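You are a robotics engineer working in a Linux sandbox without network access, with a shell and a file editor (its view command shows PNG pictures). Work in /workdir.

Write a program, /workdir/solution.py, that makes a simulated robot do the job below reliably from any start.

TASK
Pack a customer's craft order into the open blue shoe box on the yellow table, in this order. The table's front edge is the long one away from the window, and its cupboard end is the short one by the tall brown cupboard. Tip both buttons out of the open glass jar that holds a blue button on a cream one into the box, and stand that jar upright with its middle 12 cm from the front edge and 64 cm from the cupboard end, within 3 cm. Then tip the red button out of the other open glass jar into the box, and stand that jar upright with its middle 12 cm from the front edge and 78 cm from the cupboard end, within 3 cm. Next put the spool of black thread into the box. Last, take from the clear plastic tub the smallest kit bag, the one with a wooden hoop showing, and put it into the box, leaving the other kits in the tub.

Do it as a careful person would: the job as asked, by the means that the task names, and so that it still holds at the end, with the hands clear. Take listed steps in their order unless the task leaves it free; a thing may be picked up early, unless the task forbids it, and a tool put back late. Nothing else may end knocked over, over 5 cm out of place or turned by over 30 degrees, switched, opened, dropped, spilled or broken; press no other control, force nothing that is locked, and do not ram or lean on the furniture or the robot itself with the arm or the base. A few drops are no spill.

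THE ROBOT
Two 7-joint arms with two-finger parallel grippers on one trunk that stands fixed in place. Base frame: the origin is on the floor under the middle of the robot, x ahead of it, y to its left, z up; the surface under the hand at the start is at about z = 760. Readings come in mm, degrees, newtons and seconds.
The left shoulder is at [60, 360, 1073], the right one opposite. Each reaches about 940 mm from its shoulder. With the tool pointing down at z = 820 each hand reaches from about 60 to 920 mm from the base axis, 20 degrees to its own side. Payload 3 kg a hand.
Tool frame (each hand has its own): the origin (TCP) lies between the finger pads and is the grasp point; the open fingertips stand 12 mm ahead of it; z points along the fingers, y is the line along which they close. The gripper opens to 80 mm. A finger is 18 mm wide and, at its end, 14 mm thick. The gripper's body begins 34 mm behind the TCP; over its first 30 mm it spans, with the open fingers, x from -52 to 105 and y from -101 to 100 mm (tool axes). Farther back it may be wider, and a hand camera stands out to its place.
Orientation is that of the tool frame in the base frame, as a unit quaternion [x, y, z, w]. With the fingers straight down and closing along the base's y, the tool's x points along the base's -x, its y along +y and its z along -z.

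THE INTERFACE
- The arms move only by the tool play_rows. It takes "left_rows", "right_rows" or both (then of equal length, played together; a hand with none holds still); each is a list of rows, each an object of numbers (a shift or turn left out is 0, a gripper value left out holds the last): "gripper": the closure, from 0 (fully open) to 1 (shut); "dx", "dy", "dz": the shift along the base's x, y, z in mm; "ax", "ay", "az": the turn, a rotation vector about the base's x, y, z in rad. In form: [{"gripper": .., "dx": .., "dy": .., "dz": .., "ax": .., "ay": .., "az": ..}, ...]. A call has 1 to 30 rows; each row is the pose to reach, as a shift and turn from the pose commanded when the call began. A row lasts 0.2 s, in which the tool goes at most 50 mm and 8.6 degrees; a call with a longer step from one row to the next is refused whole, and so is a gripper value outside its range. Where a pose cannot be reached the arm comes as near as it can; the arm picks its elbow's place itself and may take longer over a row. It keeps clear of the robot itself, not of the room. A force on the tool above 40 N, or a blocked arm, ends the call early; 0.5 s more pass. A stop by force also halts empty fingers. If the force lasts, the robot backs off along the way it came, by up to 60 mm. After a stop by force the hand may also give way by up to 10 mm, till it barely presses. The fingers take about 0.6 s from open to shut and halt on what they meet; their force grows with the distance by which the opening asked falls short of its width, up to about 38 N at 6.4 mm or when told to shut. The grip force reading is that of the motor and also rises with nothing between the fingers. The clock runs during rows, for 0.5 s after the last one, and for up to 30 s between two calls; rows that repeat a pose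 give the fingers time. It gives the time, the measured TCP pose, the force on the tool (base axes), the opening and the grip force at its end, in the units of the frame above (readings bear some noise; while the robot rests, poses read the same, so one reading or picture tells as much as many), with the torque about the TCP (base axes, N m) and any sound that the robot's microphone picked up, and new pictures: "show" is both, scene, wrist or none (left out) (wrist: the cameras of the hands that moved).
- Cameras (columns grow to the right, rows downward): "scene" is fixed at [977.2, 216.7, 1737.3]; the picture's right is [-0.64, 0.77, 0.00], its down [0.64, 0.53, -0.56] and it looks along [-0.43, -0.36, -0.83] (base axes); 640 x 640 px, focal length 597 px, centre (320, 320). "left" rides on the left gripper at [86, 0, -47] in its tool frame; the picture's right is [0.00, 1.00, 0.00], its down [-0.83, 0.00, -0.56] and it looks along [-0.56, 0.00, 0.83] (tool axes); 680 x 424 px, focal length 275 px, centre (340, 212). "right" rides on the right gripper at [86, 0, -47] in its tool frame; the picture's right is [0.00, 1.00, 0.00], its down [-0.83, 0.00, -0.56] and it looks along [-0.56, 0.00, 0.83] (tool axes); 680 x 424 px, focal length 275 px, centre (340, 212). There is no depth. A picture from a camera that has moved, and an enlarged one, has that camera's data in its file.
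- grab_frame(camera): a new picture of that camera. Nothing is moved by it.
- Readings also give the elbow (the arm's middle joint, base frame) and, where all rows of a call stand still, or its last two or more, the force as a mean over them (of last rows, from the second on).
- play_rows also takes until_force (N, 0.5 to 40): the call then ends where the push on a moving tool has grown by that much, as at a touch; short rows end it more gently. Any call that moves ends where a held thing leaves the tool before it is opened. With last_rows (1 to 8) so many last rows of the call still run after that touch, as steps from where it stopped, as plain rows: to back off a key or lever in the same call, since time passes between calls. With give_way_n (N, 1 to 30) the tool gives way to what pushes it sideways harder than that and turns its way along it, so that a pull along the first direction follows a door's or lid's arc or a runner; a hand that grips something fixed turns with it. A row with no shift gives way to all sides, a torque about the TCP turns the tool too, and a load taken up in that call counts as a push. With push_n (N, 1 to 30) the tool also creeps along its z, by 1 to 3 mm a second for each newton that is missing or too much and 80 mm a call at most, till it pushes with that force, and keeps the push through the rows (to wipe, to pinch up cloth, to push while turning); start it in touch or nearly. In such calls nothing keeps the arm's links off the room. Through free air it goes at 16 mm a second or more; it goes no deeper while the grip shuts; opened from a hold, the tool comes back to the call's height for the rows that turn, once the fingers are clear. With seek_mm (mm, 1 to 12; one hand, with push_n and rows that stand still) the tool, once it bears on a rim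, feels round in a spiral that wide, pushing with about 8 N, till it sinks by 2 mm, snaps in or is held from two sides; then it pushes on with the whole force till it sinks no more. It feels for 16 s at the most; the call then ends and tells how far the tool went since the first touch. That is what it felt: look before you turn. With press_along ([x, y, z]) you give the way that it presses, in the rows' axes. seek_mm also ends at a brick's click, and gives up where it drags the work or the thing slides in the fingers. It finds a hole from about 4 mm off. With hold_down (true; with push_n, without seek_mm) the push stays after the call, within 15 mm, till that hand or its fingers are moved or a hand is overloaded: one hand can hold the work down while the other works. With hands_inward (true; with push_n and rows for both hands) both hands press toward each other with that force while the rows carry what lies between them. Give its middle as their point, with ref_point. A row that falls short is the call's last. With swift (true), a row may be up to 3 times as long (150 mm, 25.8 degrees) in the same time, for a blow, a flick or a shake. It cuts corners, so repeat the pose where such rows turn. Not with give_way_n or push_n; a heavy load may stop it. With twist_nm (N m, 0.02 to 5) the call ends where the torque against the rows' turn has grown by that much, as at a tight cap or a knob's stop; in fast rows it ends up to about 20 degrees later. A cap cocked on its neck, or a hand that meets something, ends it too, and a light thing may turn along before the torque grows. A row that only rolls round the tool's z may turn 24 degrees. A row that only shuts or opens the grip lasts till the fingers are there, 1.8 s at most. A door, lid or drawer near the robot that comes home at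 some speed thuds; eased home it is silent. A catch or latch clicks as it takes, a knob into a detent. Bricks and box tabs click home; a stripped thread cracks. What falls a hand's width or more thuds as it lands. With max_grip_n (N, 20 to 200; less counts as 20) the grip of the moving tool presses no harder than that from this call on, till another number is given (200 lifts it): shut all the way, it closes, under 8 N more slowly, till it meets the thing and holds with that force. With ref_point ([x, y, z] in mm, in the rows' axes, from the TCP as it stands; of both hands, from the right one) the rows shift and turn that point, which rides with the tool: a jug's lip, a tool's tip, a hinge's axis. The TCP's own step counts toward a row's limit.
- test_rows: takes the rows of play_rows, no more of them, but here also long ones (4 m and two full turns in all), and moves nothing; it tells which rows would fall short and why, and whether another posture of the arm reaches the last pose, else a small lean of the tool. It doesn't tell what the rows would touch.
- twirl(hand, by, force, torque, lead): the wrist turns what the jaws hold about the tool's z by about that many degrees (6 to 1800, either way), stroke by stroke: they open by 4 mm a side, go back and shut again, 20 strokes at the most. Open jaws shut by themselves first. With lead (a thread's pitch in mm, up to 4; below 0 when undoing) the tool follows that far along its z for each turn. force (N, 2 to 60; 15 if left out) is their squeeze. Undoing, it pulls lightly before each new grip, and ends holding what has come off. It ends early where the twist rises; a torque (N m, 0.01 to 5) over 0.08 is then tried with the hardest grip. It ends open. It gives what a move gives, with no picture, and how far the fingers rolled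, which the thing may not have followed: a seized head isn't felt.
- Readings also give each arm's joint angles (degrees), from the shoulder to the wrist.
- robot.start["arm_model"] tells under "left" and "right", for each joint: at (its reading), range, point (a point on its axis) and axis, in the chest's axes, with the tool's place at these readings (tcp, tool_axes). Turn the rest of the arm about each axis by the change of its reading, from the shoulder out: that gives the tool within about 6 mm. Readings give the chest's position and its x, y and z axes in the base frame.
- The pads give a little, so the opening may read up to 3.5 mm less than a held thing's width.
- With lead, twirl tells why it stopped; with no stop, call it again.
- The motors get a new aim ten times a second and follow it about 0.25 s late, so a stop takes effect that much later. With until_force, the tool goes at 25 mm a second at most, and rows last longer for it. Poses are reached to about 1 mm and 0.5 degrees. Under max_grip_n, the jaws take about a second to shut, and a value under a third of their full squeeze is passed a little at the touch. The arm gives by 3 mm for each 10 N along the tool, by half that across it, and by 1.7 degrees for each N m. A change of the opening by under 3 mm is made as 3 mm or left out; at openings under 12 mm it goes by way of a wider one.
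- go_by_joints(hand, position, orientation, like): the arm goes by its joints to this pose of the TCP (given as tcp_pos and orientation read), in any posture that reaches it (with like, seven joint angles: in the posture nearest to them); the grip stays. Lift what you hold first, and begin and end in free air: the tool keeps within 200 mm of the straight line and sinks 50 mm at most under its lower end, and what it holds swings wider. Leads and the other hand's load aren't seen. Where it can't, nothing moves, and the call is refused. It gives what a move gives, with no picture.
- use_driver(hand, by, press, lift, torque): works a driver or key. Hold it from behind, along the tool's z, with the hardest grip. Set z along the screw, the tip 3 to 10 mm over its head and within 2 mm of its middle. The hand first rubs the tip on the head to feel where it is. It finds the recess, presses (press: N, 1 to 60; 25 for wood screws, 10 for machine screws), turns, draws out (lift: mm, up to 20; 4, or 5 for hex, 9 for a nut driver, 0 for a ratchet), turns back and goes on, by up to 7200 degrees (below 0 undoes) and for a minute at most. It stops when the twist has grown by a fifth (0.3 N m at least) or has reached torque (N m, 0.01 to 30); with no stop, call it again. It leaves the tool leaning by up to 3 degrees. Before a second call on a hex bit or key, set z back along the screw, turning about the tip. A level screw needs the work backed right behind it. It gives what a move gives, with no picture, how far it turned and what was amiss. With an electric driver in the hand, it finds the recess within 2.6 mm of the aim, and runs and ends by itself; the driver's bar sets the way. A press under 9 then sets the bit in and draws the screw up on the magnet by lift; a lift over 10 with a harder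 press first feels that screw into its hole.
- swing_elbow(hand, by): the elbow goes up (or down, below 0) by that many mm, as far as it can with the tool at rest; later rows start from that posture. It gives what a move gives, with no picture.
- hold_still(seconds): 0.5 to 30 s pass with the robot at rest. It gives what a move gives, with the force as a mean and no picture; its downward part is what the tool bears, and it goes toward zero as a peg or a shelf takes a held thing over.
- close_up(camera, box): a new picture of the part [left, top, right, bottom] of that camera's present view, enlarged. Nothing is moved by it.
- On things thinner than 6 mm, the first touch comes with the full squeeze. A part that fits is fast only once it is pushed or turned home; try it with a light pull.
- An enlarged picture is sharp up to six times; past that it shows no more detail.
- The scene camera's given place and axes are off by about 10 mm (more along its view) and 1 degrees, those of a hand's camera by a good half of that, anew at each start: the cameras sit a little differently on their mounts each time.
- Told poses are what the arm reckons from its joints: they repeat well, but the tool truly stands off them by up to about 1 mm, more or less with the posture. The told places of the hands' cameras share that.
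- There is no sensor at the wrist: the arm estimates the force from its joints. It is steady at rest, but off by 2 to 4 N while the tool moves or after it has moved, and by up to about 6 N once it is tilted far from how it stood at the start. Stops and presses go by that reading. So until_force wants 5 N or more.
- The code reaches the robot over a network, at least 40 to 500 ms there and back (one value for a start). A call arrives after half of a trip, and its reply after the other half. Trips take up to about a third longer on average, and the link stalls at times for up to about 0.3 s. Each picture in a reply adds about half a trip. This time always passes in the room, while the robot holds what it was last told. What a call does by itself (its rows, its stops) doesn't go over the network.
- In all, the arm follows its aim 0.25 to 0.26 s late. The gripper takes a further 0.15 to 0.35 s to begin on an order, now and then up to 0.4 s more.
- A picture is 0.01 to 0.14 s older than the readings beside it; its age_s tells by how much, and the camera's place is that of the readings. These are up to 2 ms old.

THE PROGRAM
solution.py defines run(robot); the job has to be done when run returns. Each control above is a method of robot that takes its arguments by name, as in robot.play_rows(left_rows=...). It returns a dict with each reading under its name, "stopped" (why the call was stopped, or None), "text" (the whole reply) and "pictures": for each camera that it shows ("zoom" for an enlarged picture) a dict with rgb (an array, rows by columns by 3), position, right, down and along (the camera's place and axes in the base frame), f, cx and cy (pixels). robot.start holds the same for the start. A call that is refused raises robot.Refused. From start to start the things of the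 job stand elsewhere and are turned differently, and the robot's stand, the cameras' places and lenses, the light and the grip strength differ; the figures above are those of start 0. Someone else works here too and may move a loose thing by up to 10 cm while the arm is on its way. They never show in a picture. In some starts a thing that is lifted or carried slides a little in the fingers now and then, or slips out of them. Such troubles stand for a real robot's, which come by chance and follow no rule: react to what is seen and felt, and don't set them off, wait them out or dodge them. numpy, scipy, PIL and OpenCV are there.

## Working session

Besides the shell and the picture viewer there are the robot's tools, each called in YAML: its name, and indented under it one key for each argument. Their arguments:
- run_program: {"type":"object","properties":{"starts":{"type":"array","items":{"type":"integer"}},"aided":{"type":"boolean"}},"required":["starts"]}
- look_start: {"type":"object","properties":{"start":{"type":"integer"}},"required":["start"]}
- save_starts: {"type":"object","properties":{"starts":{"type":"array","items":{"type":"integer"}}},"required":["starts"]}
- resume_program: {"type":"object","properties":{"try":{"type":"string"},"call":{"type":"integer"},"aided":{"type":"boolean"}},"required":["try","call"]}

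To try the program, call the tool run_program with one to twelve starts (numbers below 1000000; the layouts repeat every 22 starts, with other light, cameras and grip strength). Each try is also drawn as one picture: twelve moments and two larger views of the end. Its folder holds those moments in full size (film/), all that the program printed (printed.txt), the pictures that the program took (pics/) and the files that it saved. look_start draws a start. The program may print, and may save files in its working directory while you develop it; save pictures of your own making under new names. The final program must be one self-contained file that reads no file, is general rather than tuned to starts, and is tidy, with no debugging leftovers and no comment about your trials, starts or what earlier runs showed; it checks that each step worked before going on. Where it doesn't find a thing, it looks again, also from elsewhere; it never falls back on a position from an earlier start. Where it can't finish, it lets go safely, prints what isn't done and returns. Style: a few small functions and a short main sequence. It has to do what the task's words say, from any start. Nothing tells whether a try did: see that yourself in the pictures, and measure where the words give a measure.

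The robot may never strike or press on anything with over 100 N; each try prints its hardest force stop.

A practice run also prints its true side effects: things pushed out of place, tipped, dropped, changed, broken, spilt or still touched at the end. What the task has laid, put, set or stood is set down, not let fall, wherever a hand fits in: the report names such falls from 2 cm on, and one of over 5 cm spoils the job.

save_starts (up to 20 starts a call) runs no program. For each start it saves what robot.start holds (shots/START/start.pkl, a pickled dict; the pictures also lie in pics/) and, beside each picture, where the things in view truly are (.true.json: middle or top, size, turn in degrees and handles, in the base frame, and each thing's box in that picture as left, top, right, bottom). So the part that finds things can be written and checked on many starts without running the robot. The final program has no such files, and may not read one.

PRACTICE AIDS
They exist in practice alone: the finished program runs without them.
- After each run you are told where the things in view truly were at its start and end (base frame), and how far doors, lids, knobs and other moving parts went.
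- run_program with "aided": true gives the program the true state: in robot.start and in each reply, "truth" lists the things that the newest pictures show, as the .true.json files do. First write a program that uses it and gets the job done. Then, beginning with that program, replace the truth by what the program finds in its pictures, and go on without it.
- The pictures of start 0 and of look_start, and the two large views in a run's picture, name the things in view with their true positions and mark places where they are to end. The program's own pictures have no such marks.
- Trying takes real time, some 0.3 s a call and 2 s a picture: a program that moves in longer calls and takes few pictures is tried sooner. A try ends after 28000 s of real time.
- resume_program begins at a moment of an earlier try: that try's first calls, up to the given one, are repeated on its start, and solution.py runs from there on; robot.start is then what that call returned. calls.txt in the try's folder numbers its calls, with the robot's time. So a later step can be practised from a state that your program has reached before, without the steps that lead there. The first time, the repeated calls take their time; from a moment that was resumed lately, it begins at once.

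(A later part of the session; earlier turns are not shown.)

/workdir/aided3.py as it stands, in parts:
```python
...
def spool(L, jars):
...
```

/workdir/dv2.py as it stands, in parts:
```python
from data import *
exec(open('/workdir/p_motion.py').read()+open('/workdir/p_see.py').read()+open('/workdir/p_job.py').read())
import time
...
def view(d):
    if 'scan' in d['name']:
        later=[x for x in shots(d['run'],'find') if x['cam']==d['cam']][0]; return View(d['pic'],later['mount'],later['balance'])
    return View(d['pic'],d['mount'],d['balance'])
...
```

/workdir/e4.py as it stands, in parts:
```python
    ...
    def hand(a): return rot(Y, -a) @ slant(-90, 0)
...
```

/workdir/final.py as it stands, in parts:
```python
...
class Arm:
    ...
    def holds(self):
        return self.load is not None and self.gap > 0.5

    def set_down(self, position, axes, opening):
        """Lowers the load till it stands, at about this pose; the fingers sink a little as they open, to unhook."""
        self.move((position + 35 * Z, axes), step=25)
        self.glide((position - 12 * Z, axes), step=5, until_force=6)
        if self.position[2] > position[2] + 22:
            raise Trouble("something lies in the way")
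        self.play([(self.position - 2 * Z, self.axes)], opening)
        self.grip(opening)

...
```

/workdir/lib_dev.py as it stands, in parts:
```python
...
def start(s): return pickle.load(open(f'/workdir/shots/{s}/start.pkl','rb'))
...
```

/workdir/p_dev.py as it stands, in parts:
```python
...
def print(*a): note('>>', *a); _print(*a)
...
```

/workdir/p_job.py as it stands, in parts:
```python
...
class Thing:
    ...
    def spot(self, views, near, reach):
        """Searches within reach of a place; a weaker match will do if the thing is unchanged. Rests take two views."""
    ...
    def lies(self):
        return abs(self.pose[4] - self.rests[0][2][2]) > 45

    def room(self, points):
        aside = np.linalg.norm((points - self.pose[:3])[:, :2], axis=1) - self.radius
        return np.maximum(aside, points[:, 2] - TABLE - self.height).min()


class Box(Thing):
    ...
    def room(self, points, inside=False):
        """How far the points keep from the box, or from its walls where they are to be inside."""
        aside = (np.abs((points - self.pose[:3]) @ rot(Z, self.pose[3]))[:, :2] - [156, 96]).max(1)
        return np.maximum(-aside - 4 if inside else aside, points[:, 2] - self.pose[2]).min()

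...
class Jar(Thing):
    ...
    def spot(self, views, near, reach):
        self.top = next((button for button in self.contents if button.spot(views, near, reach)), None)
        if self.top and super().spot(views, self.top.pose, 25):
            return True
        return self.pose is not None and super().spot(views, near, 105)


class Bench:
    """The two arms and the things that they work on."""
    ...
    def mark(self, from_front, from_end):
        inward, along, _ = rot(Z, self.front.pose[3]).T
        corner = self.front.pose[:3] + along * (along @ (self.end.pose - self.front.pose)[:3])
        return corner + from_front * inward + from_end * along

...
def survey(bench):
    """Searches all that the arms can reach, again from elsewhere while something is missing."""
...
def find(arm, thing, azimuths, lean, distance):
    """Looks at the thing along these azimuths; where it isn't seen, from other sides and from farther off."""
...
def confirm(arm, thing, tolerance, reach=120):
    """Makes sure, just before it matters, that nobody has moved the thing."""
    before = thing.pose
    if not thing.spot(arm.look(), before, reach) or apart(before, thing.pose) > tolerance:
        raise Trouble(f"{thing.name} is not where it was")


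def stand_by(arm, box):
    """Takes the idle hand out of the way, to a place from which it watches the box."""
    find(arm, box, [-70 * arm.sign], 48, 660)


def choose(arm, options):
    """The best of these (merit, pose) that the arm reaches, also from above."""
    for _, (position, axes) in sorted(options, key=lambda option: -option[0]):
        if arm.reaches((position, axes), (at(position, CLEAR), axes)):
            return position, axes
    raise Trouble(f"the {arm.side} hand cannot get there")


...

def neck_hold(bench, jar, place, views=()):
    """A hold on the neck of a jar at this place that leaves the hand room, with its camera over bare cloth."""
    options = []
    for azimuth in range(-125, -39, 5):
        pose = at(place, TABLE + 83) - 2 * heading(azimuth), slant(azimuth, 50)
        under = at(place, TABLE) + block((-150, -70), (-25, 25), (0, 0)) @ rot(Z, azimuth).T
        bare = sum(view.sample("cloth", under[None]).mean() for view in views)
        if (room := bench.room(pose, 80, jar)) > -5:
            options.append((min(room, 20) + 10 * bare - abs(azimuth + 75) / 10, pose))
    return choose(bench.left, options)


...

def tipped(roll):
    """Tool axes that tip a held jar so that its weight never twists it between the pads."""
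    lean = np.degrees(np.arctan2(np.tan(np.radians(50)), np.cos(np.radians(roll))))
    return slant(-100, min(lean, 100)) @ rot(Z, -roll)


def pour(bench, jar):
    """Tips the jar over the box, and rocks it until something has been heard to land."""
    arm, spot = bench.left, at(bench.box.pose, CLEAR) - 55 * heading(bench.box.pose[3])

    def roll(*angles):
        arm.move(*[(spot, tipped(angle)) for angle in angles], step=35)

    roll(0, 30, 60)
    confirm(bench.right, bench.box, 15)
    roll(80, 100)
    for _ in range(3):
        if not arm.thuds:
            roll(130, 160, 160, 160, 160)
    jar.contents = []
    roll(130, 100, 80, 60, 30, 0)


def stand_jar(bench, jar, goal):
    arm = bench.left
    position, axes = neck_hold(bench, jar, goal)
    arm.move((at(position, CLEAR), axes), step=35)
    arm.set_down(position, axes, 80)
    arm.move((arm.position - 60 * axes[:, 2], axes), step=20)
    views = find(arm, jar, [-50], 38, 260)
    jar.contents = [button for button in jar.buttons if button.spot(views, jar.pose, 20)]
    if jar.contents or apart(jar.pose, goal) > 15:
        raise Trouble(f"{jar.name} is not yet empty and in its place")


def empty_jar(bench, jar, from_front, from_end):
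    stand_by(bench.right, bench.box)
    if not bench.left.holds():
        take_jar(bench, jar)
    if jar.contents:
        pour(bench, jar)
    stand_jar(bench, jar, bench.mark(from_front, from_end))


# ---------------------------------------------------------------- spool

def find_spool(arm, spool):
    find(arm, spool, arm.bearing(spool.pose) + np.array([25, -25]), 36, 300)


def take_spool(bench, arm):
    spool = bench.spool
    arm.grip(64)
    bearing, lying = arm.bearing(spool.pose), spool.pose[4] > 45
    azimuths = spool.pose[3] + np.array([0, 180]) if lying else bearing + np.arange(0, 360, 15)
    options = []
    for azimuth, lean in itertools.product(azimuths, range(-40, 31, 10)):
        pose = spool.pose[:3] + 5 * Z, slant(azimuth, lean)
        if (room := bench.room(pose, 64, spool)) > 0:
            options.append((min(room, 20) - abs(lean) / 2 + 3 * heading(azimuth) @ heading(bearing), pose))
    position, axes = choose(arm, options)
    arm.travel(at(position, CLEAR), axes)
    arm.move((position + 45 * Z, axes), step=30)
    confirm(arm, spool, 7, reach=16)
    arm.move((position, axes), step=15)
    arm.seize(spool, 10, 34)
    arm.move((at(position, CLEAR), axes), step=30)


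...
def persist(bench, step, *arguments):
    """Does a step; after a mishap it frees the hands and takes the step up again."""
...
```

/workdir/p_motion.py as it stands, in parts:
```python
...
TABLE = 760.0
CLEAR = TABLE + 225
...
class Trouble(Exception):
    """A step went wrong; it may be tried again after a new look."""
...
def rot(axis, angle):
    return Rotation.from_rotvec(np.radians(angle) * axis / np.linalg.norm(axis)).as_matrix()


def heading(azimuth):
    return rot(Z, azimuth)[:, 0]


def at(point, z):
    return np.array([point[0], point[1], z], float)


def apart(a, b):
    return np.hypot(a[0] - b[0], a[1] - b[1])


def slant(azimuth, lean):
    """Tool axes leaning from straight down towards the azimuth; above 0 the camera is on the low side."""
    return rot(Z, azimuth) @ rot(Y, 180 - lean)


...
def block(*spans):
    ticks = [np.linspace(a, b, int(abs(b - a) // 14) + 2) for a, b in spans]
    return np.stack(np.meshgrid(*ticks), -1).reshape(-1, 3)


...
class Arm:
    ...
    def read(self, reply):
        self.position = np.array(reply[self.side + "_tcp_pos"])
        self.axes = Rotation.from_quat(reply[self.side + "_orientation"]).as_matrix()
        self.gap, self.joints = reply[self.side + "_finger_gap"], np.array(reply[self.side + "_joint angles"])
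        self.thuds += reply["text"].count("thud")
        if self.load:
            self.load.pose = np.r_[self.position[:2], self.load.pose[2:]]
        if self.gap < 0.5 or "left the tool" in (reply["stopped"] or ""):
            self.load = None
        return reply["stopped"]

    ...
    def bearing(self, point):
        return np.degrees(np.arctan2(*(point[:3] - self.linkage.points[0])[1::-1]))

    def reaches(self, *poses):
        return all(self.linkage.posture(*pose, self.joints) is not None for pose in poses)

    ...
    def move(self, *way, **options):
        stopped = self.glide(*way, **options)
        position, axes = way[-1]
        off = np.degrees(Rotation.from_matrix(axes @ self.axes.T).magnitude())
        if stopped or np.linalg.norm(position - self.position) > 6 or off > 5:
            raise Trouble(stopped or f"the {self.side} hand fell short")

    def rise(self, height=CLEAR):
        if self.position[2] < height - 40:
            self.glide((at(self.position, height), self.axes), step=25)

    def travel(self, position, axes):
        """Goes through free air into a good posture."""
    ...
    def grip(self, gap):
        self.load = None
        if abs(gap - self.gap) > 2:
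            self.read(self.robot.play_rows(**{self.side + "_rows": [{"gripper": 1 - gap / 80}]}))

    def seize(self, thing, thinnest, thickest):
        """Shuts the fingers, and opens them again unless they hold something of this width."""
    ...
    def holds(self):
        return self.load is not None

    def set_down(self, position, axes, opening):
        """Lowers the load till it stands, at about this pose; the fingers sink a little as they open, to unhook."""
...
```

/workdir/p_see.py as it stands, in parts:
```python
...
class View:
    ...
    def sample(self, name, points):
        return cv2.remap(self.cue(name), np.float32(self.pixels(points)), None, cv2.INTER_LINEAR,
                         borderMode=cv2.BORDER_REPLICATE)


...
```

```bash
cd /workdir; python - <<'E'
s=open('p_job.py').read()
s=s.replace("return abs(self.pose[4] - self.rests[0][2][2]) > 45","return self.rest is not self.rests[0]")
old=s[s.index('def neck_hold('):s.index('def tipped(')]
new='''def find_jar(arm, jar):
    return find(arm, jar, arm.bearing(jar.pose) + np.array([25, -20]), 38, 260)


def neck_hold(bench, jar, place, views=()):
    """A hold on the neck of a jar at this place that leaves the hand room, with its camera over bare cloth."""
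    options = []
    for azimuth in range(-125, -39, 5):
        axes = slant(azimuth + 180, -70) if jar.lies() else slant(azimuth, 50)
        pose = at(place, TABLE + 83) - 2 * heading(azimuth), axes
        under = at(place, TABLE) + block((-150, -70), (-25, 25), (0, 0)) @ rot(Z, azimuth).T
        bare = sum(view.sample("cloth", under[None]).mean() for view in views)
        if (room := bench.room(pose, 80, jar)) > -5:
            options.append((min(room, 20) + 5 * bare - abs(azimuth + 75) / 10, pose))
    return choose(bench.left, options)


def take_jar(bench, jar, views):
    arm = bench.left
    position, axes = neck_hold(bench, jar, jar.pose, views)
    arm.travel(at(position - 75 * axes[:, 2], CLEAR), axes)
    for back in (60, 0):
        arm.move((position - back * axes[:, 2], axes), step=20)
        if jar.top:
            confirm(arm, jar.top, 15)
    arm.seize(jar, 48, 62)
    arm.move((at(position, CLEAR), axes), step=30)


def take_fallen_jar(bench, jar, goal):
    """Takes a lying jar by the neck from above, and turns it up far enough to settle on its foot."""
    arm, turn = bench.left, jar.pose[3]
    neck = jar.pose[:3] + 37 * heading(turn) + 2 * Z
    holds = [(-abs(lean - 12), (neck, slant(turn + 180, lean))) for lean in range(-10, 31, 10)]
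    _, axes = choose(arm, [hold for hold in holds if bench.room(hold[1], 80, jar) > 0])
    arm.travel(at(neck, CLEAR), axes)
    arm.move((neck, axes), step=15)
    arm.seize(jar, 48, 62)
    arm.travel(at(goal, CLEAR), neck_hold(bench, jar, goal)[1])


'''
s=s.replace(old,new)
old=s[s.index('    jar.contents = []\n    roll(130, 100'):s.index('# ---------------------------------------------------------------- spool')]
new='''    roll(130, 100, 80, 60, 30, 0)
    if not arm.thuds and not jar.top:
        raise Trouble(f"no button was seen in {jar.name} or heard to land")
    jar.contents = []


def stand_jar(bench, jar, goal):
    arm = bench.left
    position, axes = neck_hold(bench, jar, goal)
    arm.move((at(position, CLEAR), axes), step=35)
    arm.set_down(position, axes, 80)
    arm.move((arm.position - 60 * axes[:, 2], axes), step=20)
    views = find_jar(arm, jar)
    jar.contents = jar.contents or [button for button in jar.buttons if button.spot(views, jar.pose, 20)]
    if jar.contents or jar.lies() or apart(jar.pose, goal) > 15:
        raise Trouble(f"{jar.name} is not yet empty and upright in its place")


def empty_jar(bench, jar, from_front, from_end):
    arm, goal = bench.left, bench.mark(from_front, from_end)
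    stand_by(bench.right, bench.box)
    if not arm.holds():
        arm.grip(80)
        views = find_jar(arm, jar)
        if jar.lies():
            take_fallen_jar(bench, jar, goal)
        else:
            take_jar(bench, jar, views)
    if jar.contents and not jar.lies():
        pour(bench, jar)
    stand_jar(bench, jar, goal)


'''
s=s.replace(old,new)
s=s.replace('''    bearing, lying = arm.bearing(spool.pose), spool.pose[4] > 45
    azimuths = spool.pose[3] + np.array([0, 180]) if lying else bearing + np.arange(0, 360, 15)
''','''    bearing = arm.bearing(spool.pose)
    azimuths = spool.pose[3] + np.array([0, 180]) if spool.lies() else bearing + np.arange(0, 360, 15)
''')
open('p_job.py','w').write(s)
E
cat > e15.py <<'E'
def run(robot):
    bench = Bench(robot); survey(bench); arm = bench.left
    rng = np.random.default_rng(int(abs(robot.start['left_tcp_pos'][0] * 10)))
    def take(bench, jar): arm.grip(80); take_jar(bench, jar, find_jar(arm, jar))
    try:
        for k, jar in enumerate(bench.jars):
            persist(bench, take, jar)
            turn = rng.uniform(0, 360)
            place = at(jar.pose, 0) + [rng.uniform(-50, 0), rng.uniform(0, 20), 0] + 50 * heading(turn)
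            G = slant(turn, -15)
            if not arm.reaches((at(place, 830), G), (at(place, CLEAR), G)): place[0] -= 60
            arm.travel(at(place, CLEAR), G); arm.set_down(at(place, TABLE + 66), G, 80); arm.rise(); robot.hold_still(seconds=2)
            print('LAID', round(turn))
            persist(bench, empty_jar, jar, 120, 640 + 140 * k); print('JAR DONE', k)
    except Trouble as e: print('FAILED', e)
E
cat p_motion.py p_see.py p_job.py e15.py p_dev.py > solution.py
```

```text
(no output)
```

run_program:
  starts: [0,1,4,7,9,10,12,13]
  aided: true

```text
start 0: the program ran to its end; ended at 205 s after 106 calls; force stops 0; side effects: none; picture: runs/036_start0/film.png
truly, at the start (base frame, mm): tall jam jar middle [650.0, 120.0, 804.0], turned -90.0 degrees; shoe box middle [542.0, -140.0, 818.0], turned 83.0 degrees; coat button middle [650.0, 120.0, 771.0], turned -90.0 degrees; yellow table top [550.0, 320.0, 760.0], turned -90.0 degrees; tall jam jar middle [690.0, 250.0, 804.0], turned -90.0 degrees; coat button middle [690.0, 250.0, 766.0], turned -90.0 degrees; thread spool middle [771.0, 38.0, 781.0], turned -11.0 degrees; stock shoe box top [542.0, -140.0, 764.0], turned 83.0 degrees; dream catcher kit middle [759.0, -414.0, 860.0], turned -90.0 degrees
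truly, at the end (base frame, mm): tall jam jar middle [505.0, 94.0, 804.0], turned 21.0 degrees; shoe box middle [542.0, -140.0, 818.0], turned 83.0 degrees; coat button middle [471.0, -72.0, 766.0], turned 19.0 degrees; coat button middle [586.0, -176.0, 766.0], turned 159.0 degrees; yellow table top [550.0, 320.0, 760.0], turned -90.0 degrees; tall jam jar middle [506.0, 234.0, 804.0], turned -159.0 degrees; coat button middle [560.0, -159.0, 766.0], turned -168.0 degrees; thread spool middle [771.0, 38.0, 781.0], turned -11.0 degrees; stock shoe box top [542.0, -140.0, 764.0], turned 83.0 degrees; dream catcher kit middle [759.0, -414.0, 860.0], turned -90.0 degrees; weighing bowl middle [735.0, 430.0, 783.0], turned -90.0 degrees
LAID 25
JAR DONE 0
LAID 213
JAR DONE 1

start 1: the program ran to its end; ended at 220 s after 106 calls; force stops 0; side effects: none; picture: runs/036_start1/film.png
truly, at the start (base frame, mm): tall jam jar middle [600.0, 170.0, 804.0], turned -90.0 degrees; shoe box middle [480.0, -130.0, 818.0], turned -90.0 degrees; coat button middle [600.0, 170.0, 771.0], turned -90.0 degrees; yellow table top [500.0, 370.0, 760.0], turned -90.0 degrees; tall jam jar middle [640.0, 300.0, 804.0], turned -90.0 degrees; coat button middle [640.0, 300.0, 766.0], turned -90.0 degrees; thread spool middle [703.0, 111.0, 781.0], turned 113.0 degrees; stock shoe box top [480.0, -130.0, 764.0], turned -90.0 degrees; dream catcher kit middle [709.0, -364.0, 860.0], turned -90.0 degrees
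truly, at the end (base frame, mm): tall jam jar middle [456.0, 148.0, 804.0], turned -64.0 degrees; shoe box middle [480.0, -130.0, 818.0], turned -90.0 degrees; coat button middle [558.0, -186.0, 778.0], turned -6.0 degrees; coat button middle [559.0, -144.0, 778.0], turned -141.0 degrees; yellow table top [500.0, 370.0, 760.0], turned -90.0 degrees; tall jam jar middle [457.0, 288.0, 804.0], turned -155.0 degrees; coat button middle [525.0, -177.0, 766.0], turned -1.0 degrees; thread spool middle [703.0, 111.0, 781.0], turned 113.0 degrees; stock shoe box top [480.0, -130.0, 764.0], turned -90.0 degrees; dream catcher kit middle [709.0, -364.0, 860.0], turned -90.0 degrees; weighing bowl middle [685.0, 480.0, 783.0], turned -90.0 degrees
truly, parts that move: left stock cupboard door turns from 0 (shut) to 92 (open) degrees: 0 at the start, 0 to 0 on the way, 0 at the end; button tin lid turns from 0 (shut) to 110 (open) degrees: -0 at the start, -0 to -0 on the way, -0 at the end
LAID 296
JAR DONE 0
LAID 220
JAR DONE 1

start 4: the program ran to its end; ended at 252 s after 127 calls; force stops 0; side effects: none; picture: runs/036_start4/film.png
truly, at the start (base frame, mm): tall jam jar middle [650.0, 220.0, 804.0], turned -90.0 degrees; shoe box middle [525.0, -42.0, 818.0], turned 92.0 degrees; coat button middle [650.0, 220.0, 771.0], turned -90.0 degrees; yellow table top [550.0, 420.0, 760.0], turned -90.0 degrees; tall jam jar middle [690.0, 350.0, 804.0], turned -90.0 degrees; coat button middle [690.0, 350.0, 766.0], turned -90.0 degrees; thread spool middle [696.0, 72.0, 781.0], turned -128.0 degrees; stock shoe box top [525.0, -42.0, 764.0], turned 92.0 degrees; dream catcher kit middle [759.0, -314.0, 860.0], turned -90.0 degrees
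truly, at the end (base frame, mm): tall jam jar middle [504.0, 198.0, 804.0], turned 98.0 degrees; shoe box middle [525.0, -42.0, 818.0], turned 92.0 degrees; coat button middle [567.0, -79.0, 766.0], turned -84.0 degrees; coat button middle [597.0, -128.0, 766.0], turned 9.0 degrees; yellow table top [550.0, 420.0, 760.0], turned -90.0 degrees; tall jam jar middle [506.0, 337.0, 804.0], turned -88.0 degrees; coat button middle [596.0, 86.0, 766.0], turned 122.0 degrees; thread spool middle [696.0, 72.0, 781.0], turned -128.0 degrees; stock shoe box top [525.0, -42.0, 764.0], turned 92.0 degrees; dream catcher kit middle [759.0, -314.0, 860.0], turned -90.0 degrees; weighing bowl middle [735.0, 530.0, 783.0], turned -90.0 degrees
truly, parts that move: left stock cupboard door turns from 0 (shut) to 92 (open) degrees: 0 at the start, 0 to 0 on the way, 0 at the end; kitchen scale tare button slides from 0 (shut) to 2 (open) mm: -0 at the start, -0 to -0 on the way, -0 at the end
LAID 102
JAR DONE 0
LAID 204
Mishap: the second jar is not yet empty and upright in its place
JAR DONE 1

start 7: the program ran to its end; ended at 220 s after 106 calls; force stops 0; side effects: none; picture: runs/036_start7/film.png
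truly, at the start (base frame, mm): tall jam jar middle [600.0, 220.0, 804.0], turned -90.0 degrees; shoe box middle [490.0, -38.0, 818.0], turned 92.0 degrees; coat button middle [600.0, 220.0, 771.0], turned -90.0 degrees; yellow table top [500.0, 420.0, 760.0], turned -90.0 degrees; tall jam jar middle [640.0, 350.0, 804.0], turned -90.0 degrees; coat button middle [640.0, 350.0, 766.0], turned -90.0 degrees; thread spool middle [687.0, 171.0, 781.0], turned 102.0 degrees; stock shoe box top [490.0, -38.0, 764.0], turned 92.0 degrees; dream catcher kit middle [709.0, -314.0, 860.0], turned -90.0 degrees
truly, at the end (base frame, mm): tall jam jar middle [455.0, 199.0, 804.0], turned -32.0 degrees; shoe box middle [490.0, -38.0, 818.0], turned 92.0 degrees; coat button middle [543.0, -60.0, 770.0], turned 18.0 degrees; coat button middle [534.0, -79.0, 766.0], turned -73.0 degrees; yellow table top [500.0, 420.0, 760.0], turned -90.0 degrees; tall jam jar middle [456.0, 338.0, 804.0], turned -30.0 degrees; coat button middle [525.0, -103.0, 769.0], turned 72.0 degrees; thread spool middle [687.0, 171.0, 781.0], turned 102.0 degrees; stock shoe box top [490.0, -38.0, 764.0], turned 92.0 degrees; dream catcher kit middle [709.0, -314.0, 860.0], turned -90.0 degrees; weighing bowl middle [685.0, 530.0, 783.0], turned -90.0 degrees
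truly, parts that move: left stock cupboard door turns from 0 (shut) to 92 (open) degrees: 0 at the start, 0 to 0 on the way, 0 at the end; button tin lid turns from 0 (shut) to 110 (open) degrees: -0 at the start, -0 to -0 on the way, -0 at the end
LAID 320
JAR DONE 0
LAID 337
JAR DONE 1

start 9: the program ran to its end; ended at 308 s after 146 calls; force stops 0; side effects: none; picture: runs/036_start9/film.png
truly, at the start (base frame, mm): tall jam jar middle [700.0, 220.0, 804.0], turned -90.0 degrees; shoe box middle [581.0, -54.0, 818.0], turned 89.0 degrees; coat button middle [700.0, 220.0, 771.0], turned -90.0 degrees; yellow table top [600.0, 420.0, 760.0], turned -90.0 degrees; tall jam jar middle [740.0, 350.0, 804.0], turned -90.0 degrees; coat button middle [740.0, 350.0, 766.0], turned -90.0 degrees; thread spool middle [802.0, 193.0, 781.0], turned -12.0 degrees; stock shoe box top [581.0, -54.0, 764.0], turned 89.0 degrees; dream catcher kit middle [809.0, -314.0, 860.0], turned -90.0 degrees
truly, at the end (base frame, mm): tall jam jar middle [554.0, 199.0, 804.0], turned -90.0 degrees; shoe box middle [581.0, -54.0, 818.0], turned 89.0 degrees; coat button middle [614.0, -100.0, 766.0], turned -117.0 degrees; coat button middle [632.0, -69.0, 766.0], turned -45.0 degrees; yellow table top [600.0, 420.0, 760.0], turned -90.0 degrees; tall jam jar middle [553.0, 340.0, 804.0], turned -90.0 degrees; coat button middle [504.0, -41.0, 766.0], turned 114.0 degrees; thread spool middle [802.0, 193.0, 781.0], turned -12.0 degrees; stock shoe box top [581.0, -54.0, 764.0], turned 89.0 degrees; dream catcher kit middle [809.0, -314.0, 860.0], turned -90.0 degrees; weighing bowl middle [785.0, 530.0, 783.0], turned -90.0 degrees
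truly, parts that move: button tin lid turns from 0 (shut) to 110 (open) degrees: -0 at the start, -0 to -0 on the way, -0 at the end
LAID 175
Mishap: the first jar is not yet empty and upright in its place
JAR DONE 0
LAID 177
Mishap: the second jar is not yet empty and upright in its place
JAR DONE 1

start 10: the program ran to its end; ended at 294 s after 125 calls; force stops 0; side effects: none; picture: runs/036_start10/film.png
truly, at the start (base frame, mm): tall jam jar middle [650.0, 120.0, 804.0], turned -90.0 degrees; shoe box middle [535.0, -229.0, 818.0], turned -84.0 degrees; coat button middle [650.0, 120.0, 771.0], turned -90.0 degrees; yellow table top [550.0, 320.0, 760.0], turned -90.0 degrees; tall jam jar middle [690.0, 250.0, 804.0], turned -90.0 degrees; coat button middle [690.0, 250.0, 766.0], turned -90.0 degrees; thread spool middle [761.0, 43.0, 781.0], turned -96.0 degrees; stock shoe box top [535.0, -229.0, 764.0], turned -84.0 degrees; dream catcher kit middle [759.0, -414.0, 860.0], turned -90.0 degrees
truly, at the end (base frame, mm): tall jam jar middle [506.0, 98.0, 804.0], turned 90.0 degrees; shoe box middle [535.0, -229.0, 818.0], turned -84.0 degrees; coat button middle [530.0, -152.0, 766.0], turned -174.0 degrees; coat button middle [585.0, -266.0, 766.0], turned 162.0 degrees; yellow table top [550.0, 320.0, 760.0], turned -90.0 degrees; tall jam jar middle [505.0, 240.0, 804.0], turned -90.0 degrees; coat button middle [548.0, -365.0, 766.0], turned 155.0 degrees; thread spool middle [761.0, 43.0, 781.0], turned -96.0 degrees; stock shoe box top [535.0, -229.0, 764.0], turned -84.0 degrees; dream catcher kit middle [759.0, -414.0, 860.0], turned -90.0 degrees; weighing bowl middle [735.0, 430.0, 783.0], turned -90.0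 degrees
truly, parts that move: kitchen scale tare button slides from 0 (shut) to 2 (open) mm: -0 at the start, -0 to -0 on the way, -0 at the end; button tin lid turns from 0 (shut) to 110 (open) degrees: -0 at the start, -0 to -0 on the way, -0 at the end
LAID 94
JAR DONE 0
LAID 10
Mishap: the second jar is not yet empty and upright in its place
JAR DONE 1

start 12: the program ran to its end; ended at 215 s after 106 calls; force stops 0; side effects: none; picture: runs/036_start12/film.png
truly, at the start (base frame, mm): tall jam jar middle [650.0, 120.0, 804.0], turned -90.0 degrees; shoe box middle [530.0, -158.0, 818.0], turned 92.0 degrees; coat button middle [650.0, 120.0, 771.0], turned -90.0 degrees; coat button middle [650.0, 120.0, 766.0], turned -90.0 degrees; yellow table top [550.0, 320.0, 760.0], turned -90.0 degrees; tall jam jar middle [690.0, 250.0, 804.0], turned -90.0 degrees; coat button middle [690.0, 250.0, 766.0], turned -90.0 degrees; thread spool middle [717.0, 49.0, 781.0], turned 163.0 degrees; stock shoe box top [530.0, -158.0, 764.0], turned 92.0 degrees; dream catcher kit middle [759.0, -414.0, 860.0], turned -90.0 degrees; colouring kit middle [813.0, -384.0, 891.0], turned -91.0 degrees; navy fabric pack middle [763.0, -168.0, 773.0], turned -85.0 degrees; scratch art kit middle [783.0, -418.0, 867.0], turned -91.0 degrees; lolly stick kit middle [829.0, -420.0, 871.0], turned -89.0 degrees; handwritten price card middle [959.0, -453.0, 1021.0], turned -90.0 degrees
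truly, at the end (base frame, mm): tall jam jar middle [505.0, 96.0, 804.0], turned -8.0 degrees; shoe box middle [530.0, -158.0, 818.0], turned 92.0 degrees; coat button middle [610.0, -221.0, 778.0], turned 163.0 degrees; coat button middle [511.0, -208.0, 766.0], turned -7.0 degrees; yellow table top [550.0, 320.0, 760.0], turned -90.0 degrees; tall jam jar middle [506.0, 235.0, 804.0], turned 170.0 degrees; coat button middle [612.0, -18.0, 778.0], turned 98.0 degrees; thread spool middle [717.0, 49.0, 781.0], turned 163.0 degrees; stock shoe box top [530.0, -158.0, 764.0], turned 92.0 degrees; dream catcher kit middle [759.0, -414.0, 860.0], turned -90.0 degrees; weighing bowl middle [735.0, 430.0, 783.0], turned -90.0 degrees
truly, parts that move: kitchen scale tare button slides from 0 (shut) to 2 (open) mm: -0 at the start, -0 to -0 on the way, -0 at the end
LAID 345
JAR DONE 0
LAID 183
JAR DONE 1

start 13: the program ran to its end; ended at 310 s after 146 calls; force stops 0; side effects: none; picture: runs/036_start13/film.png
truly, at the start (base frame, mm): tall jam jar middle [650.0, 170.0, 804.0], turned -90.0 degrees; shoe box middle [530.0, -130.0, 818.0], turned -90.0 degrees; coat button middle [650.0, 170.0, 771.0], turned -90.0 degrees; yellow table top [550.0, 370.0, 760.0], turned -90.0 degrees; tall jam jar middle [690.0, 300.0, 804.0], turned -90.0 degrees; coat button middle [690.0, 300.0, 766.0], turned -90.0 degrees; thread spool middle [773.0, 79.0, 781.0], turned -102.0 degrees; stock shoe box top [530.0, -130.0, 764.0], turned -90.0 degrees; dream catcher kit middle [759.0, -364.0, 860.0], turned -90.0 degrees; colouring kit middle [813.0, -334.0, 891.0], turned -91.0 degrees
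truly, at the end (base frame, mm): tall jam jar middle [505.0, 149.0, 804.0], turned -90.0 degrees; shoe box middle [530.0, -130.0, 818.0], turned -90.0 degrees; coat button middle [582.0, -165.0, 766.0], turned 1.0 degrees; coat button middle [608.0, -172.0, 769.0], turned -105.0 degrees; yellow table top [550.0, 370.0, 760.0], turned -90.0 degrees; tall jam jar middle [506.0, 288.0, 804.0], turned -90.0 degrees; coat button middle [599.0, -146.0, 771.0], turned 89.0 degrees; thread spool middle [773.0, 79.0, 781.0], turned -102.0 degrees; stock shoe box top [530.0, -130.0, 764.0], turned -90.0 degrees; dream catcher kit middle [759.0, -364.0, 860.0], turned -90.0 degrees; weighing bowl middle [735.0, 480.0, 783.0], turned -90.0 degrees
truly, parts that move: kitchen scale tare button slides from 0 (shut) to 2 (open) mm: -0 at the start, -0 to -0 on the way, -0 at the end; button tin lid turns from 0 (shut) to 110 (open) degrees: -0 at the start, -0 to -0 on the way, -0 at the end
LAID 145
Mishap: the first jar is not yet empty and upright in its place
JAR DONE 0
LAID 179
Mishap: the second jar is not yet empty and upright in its place
JAR DONE 1
```

```bash
cd /workdir; python - <<'E'
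s=open('p_motion.py').read()
s=s.replace('''        if self.gap < 0.5 or "left the tool" in (reply["stopped"] or ""):
            self.load = None
''','')
s=s.replace('''        return self.load is not None

''','''        return self.load is not None and self.gap > 0.5

    def recover(self):
        """Lets the fingers come to rest, opens them if they prove empty, and lifts the hand."""
        self.read(self.robot.hold_still(seconds=0.5))
        if not self.holds():
            self.grip(max(self.gap, 40))
        self.rise()

''')
open('p_motion.py','w').write(s)
s=open('p_job.py').read()
s=s.replace('''                if not arm.holds():
                    arm.grip(max(arm.gap, 40))
                arm.rise()
''','''                arm.recover()
''')
open('p_job.py','w').write(s)
E
cat p_motion.py p_see.py p_job.py p_dev.py > solution.py
cat > chk.py <<'E'
import sys,glob,re
for r in sorted(glob.glob(f'/workdir/runs/{sys.argv[1]}_*'),key=lambda r:int(r.split('start')[1])):
    L=open(r+'/log.txt').read().split('\n'); print(r.split('/')[-1], [l[3:90] for l in L if l.startswith('>>') and 'Done:' not in l])
E
```

```text
(no output)
```

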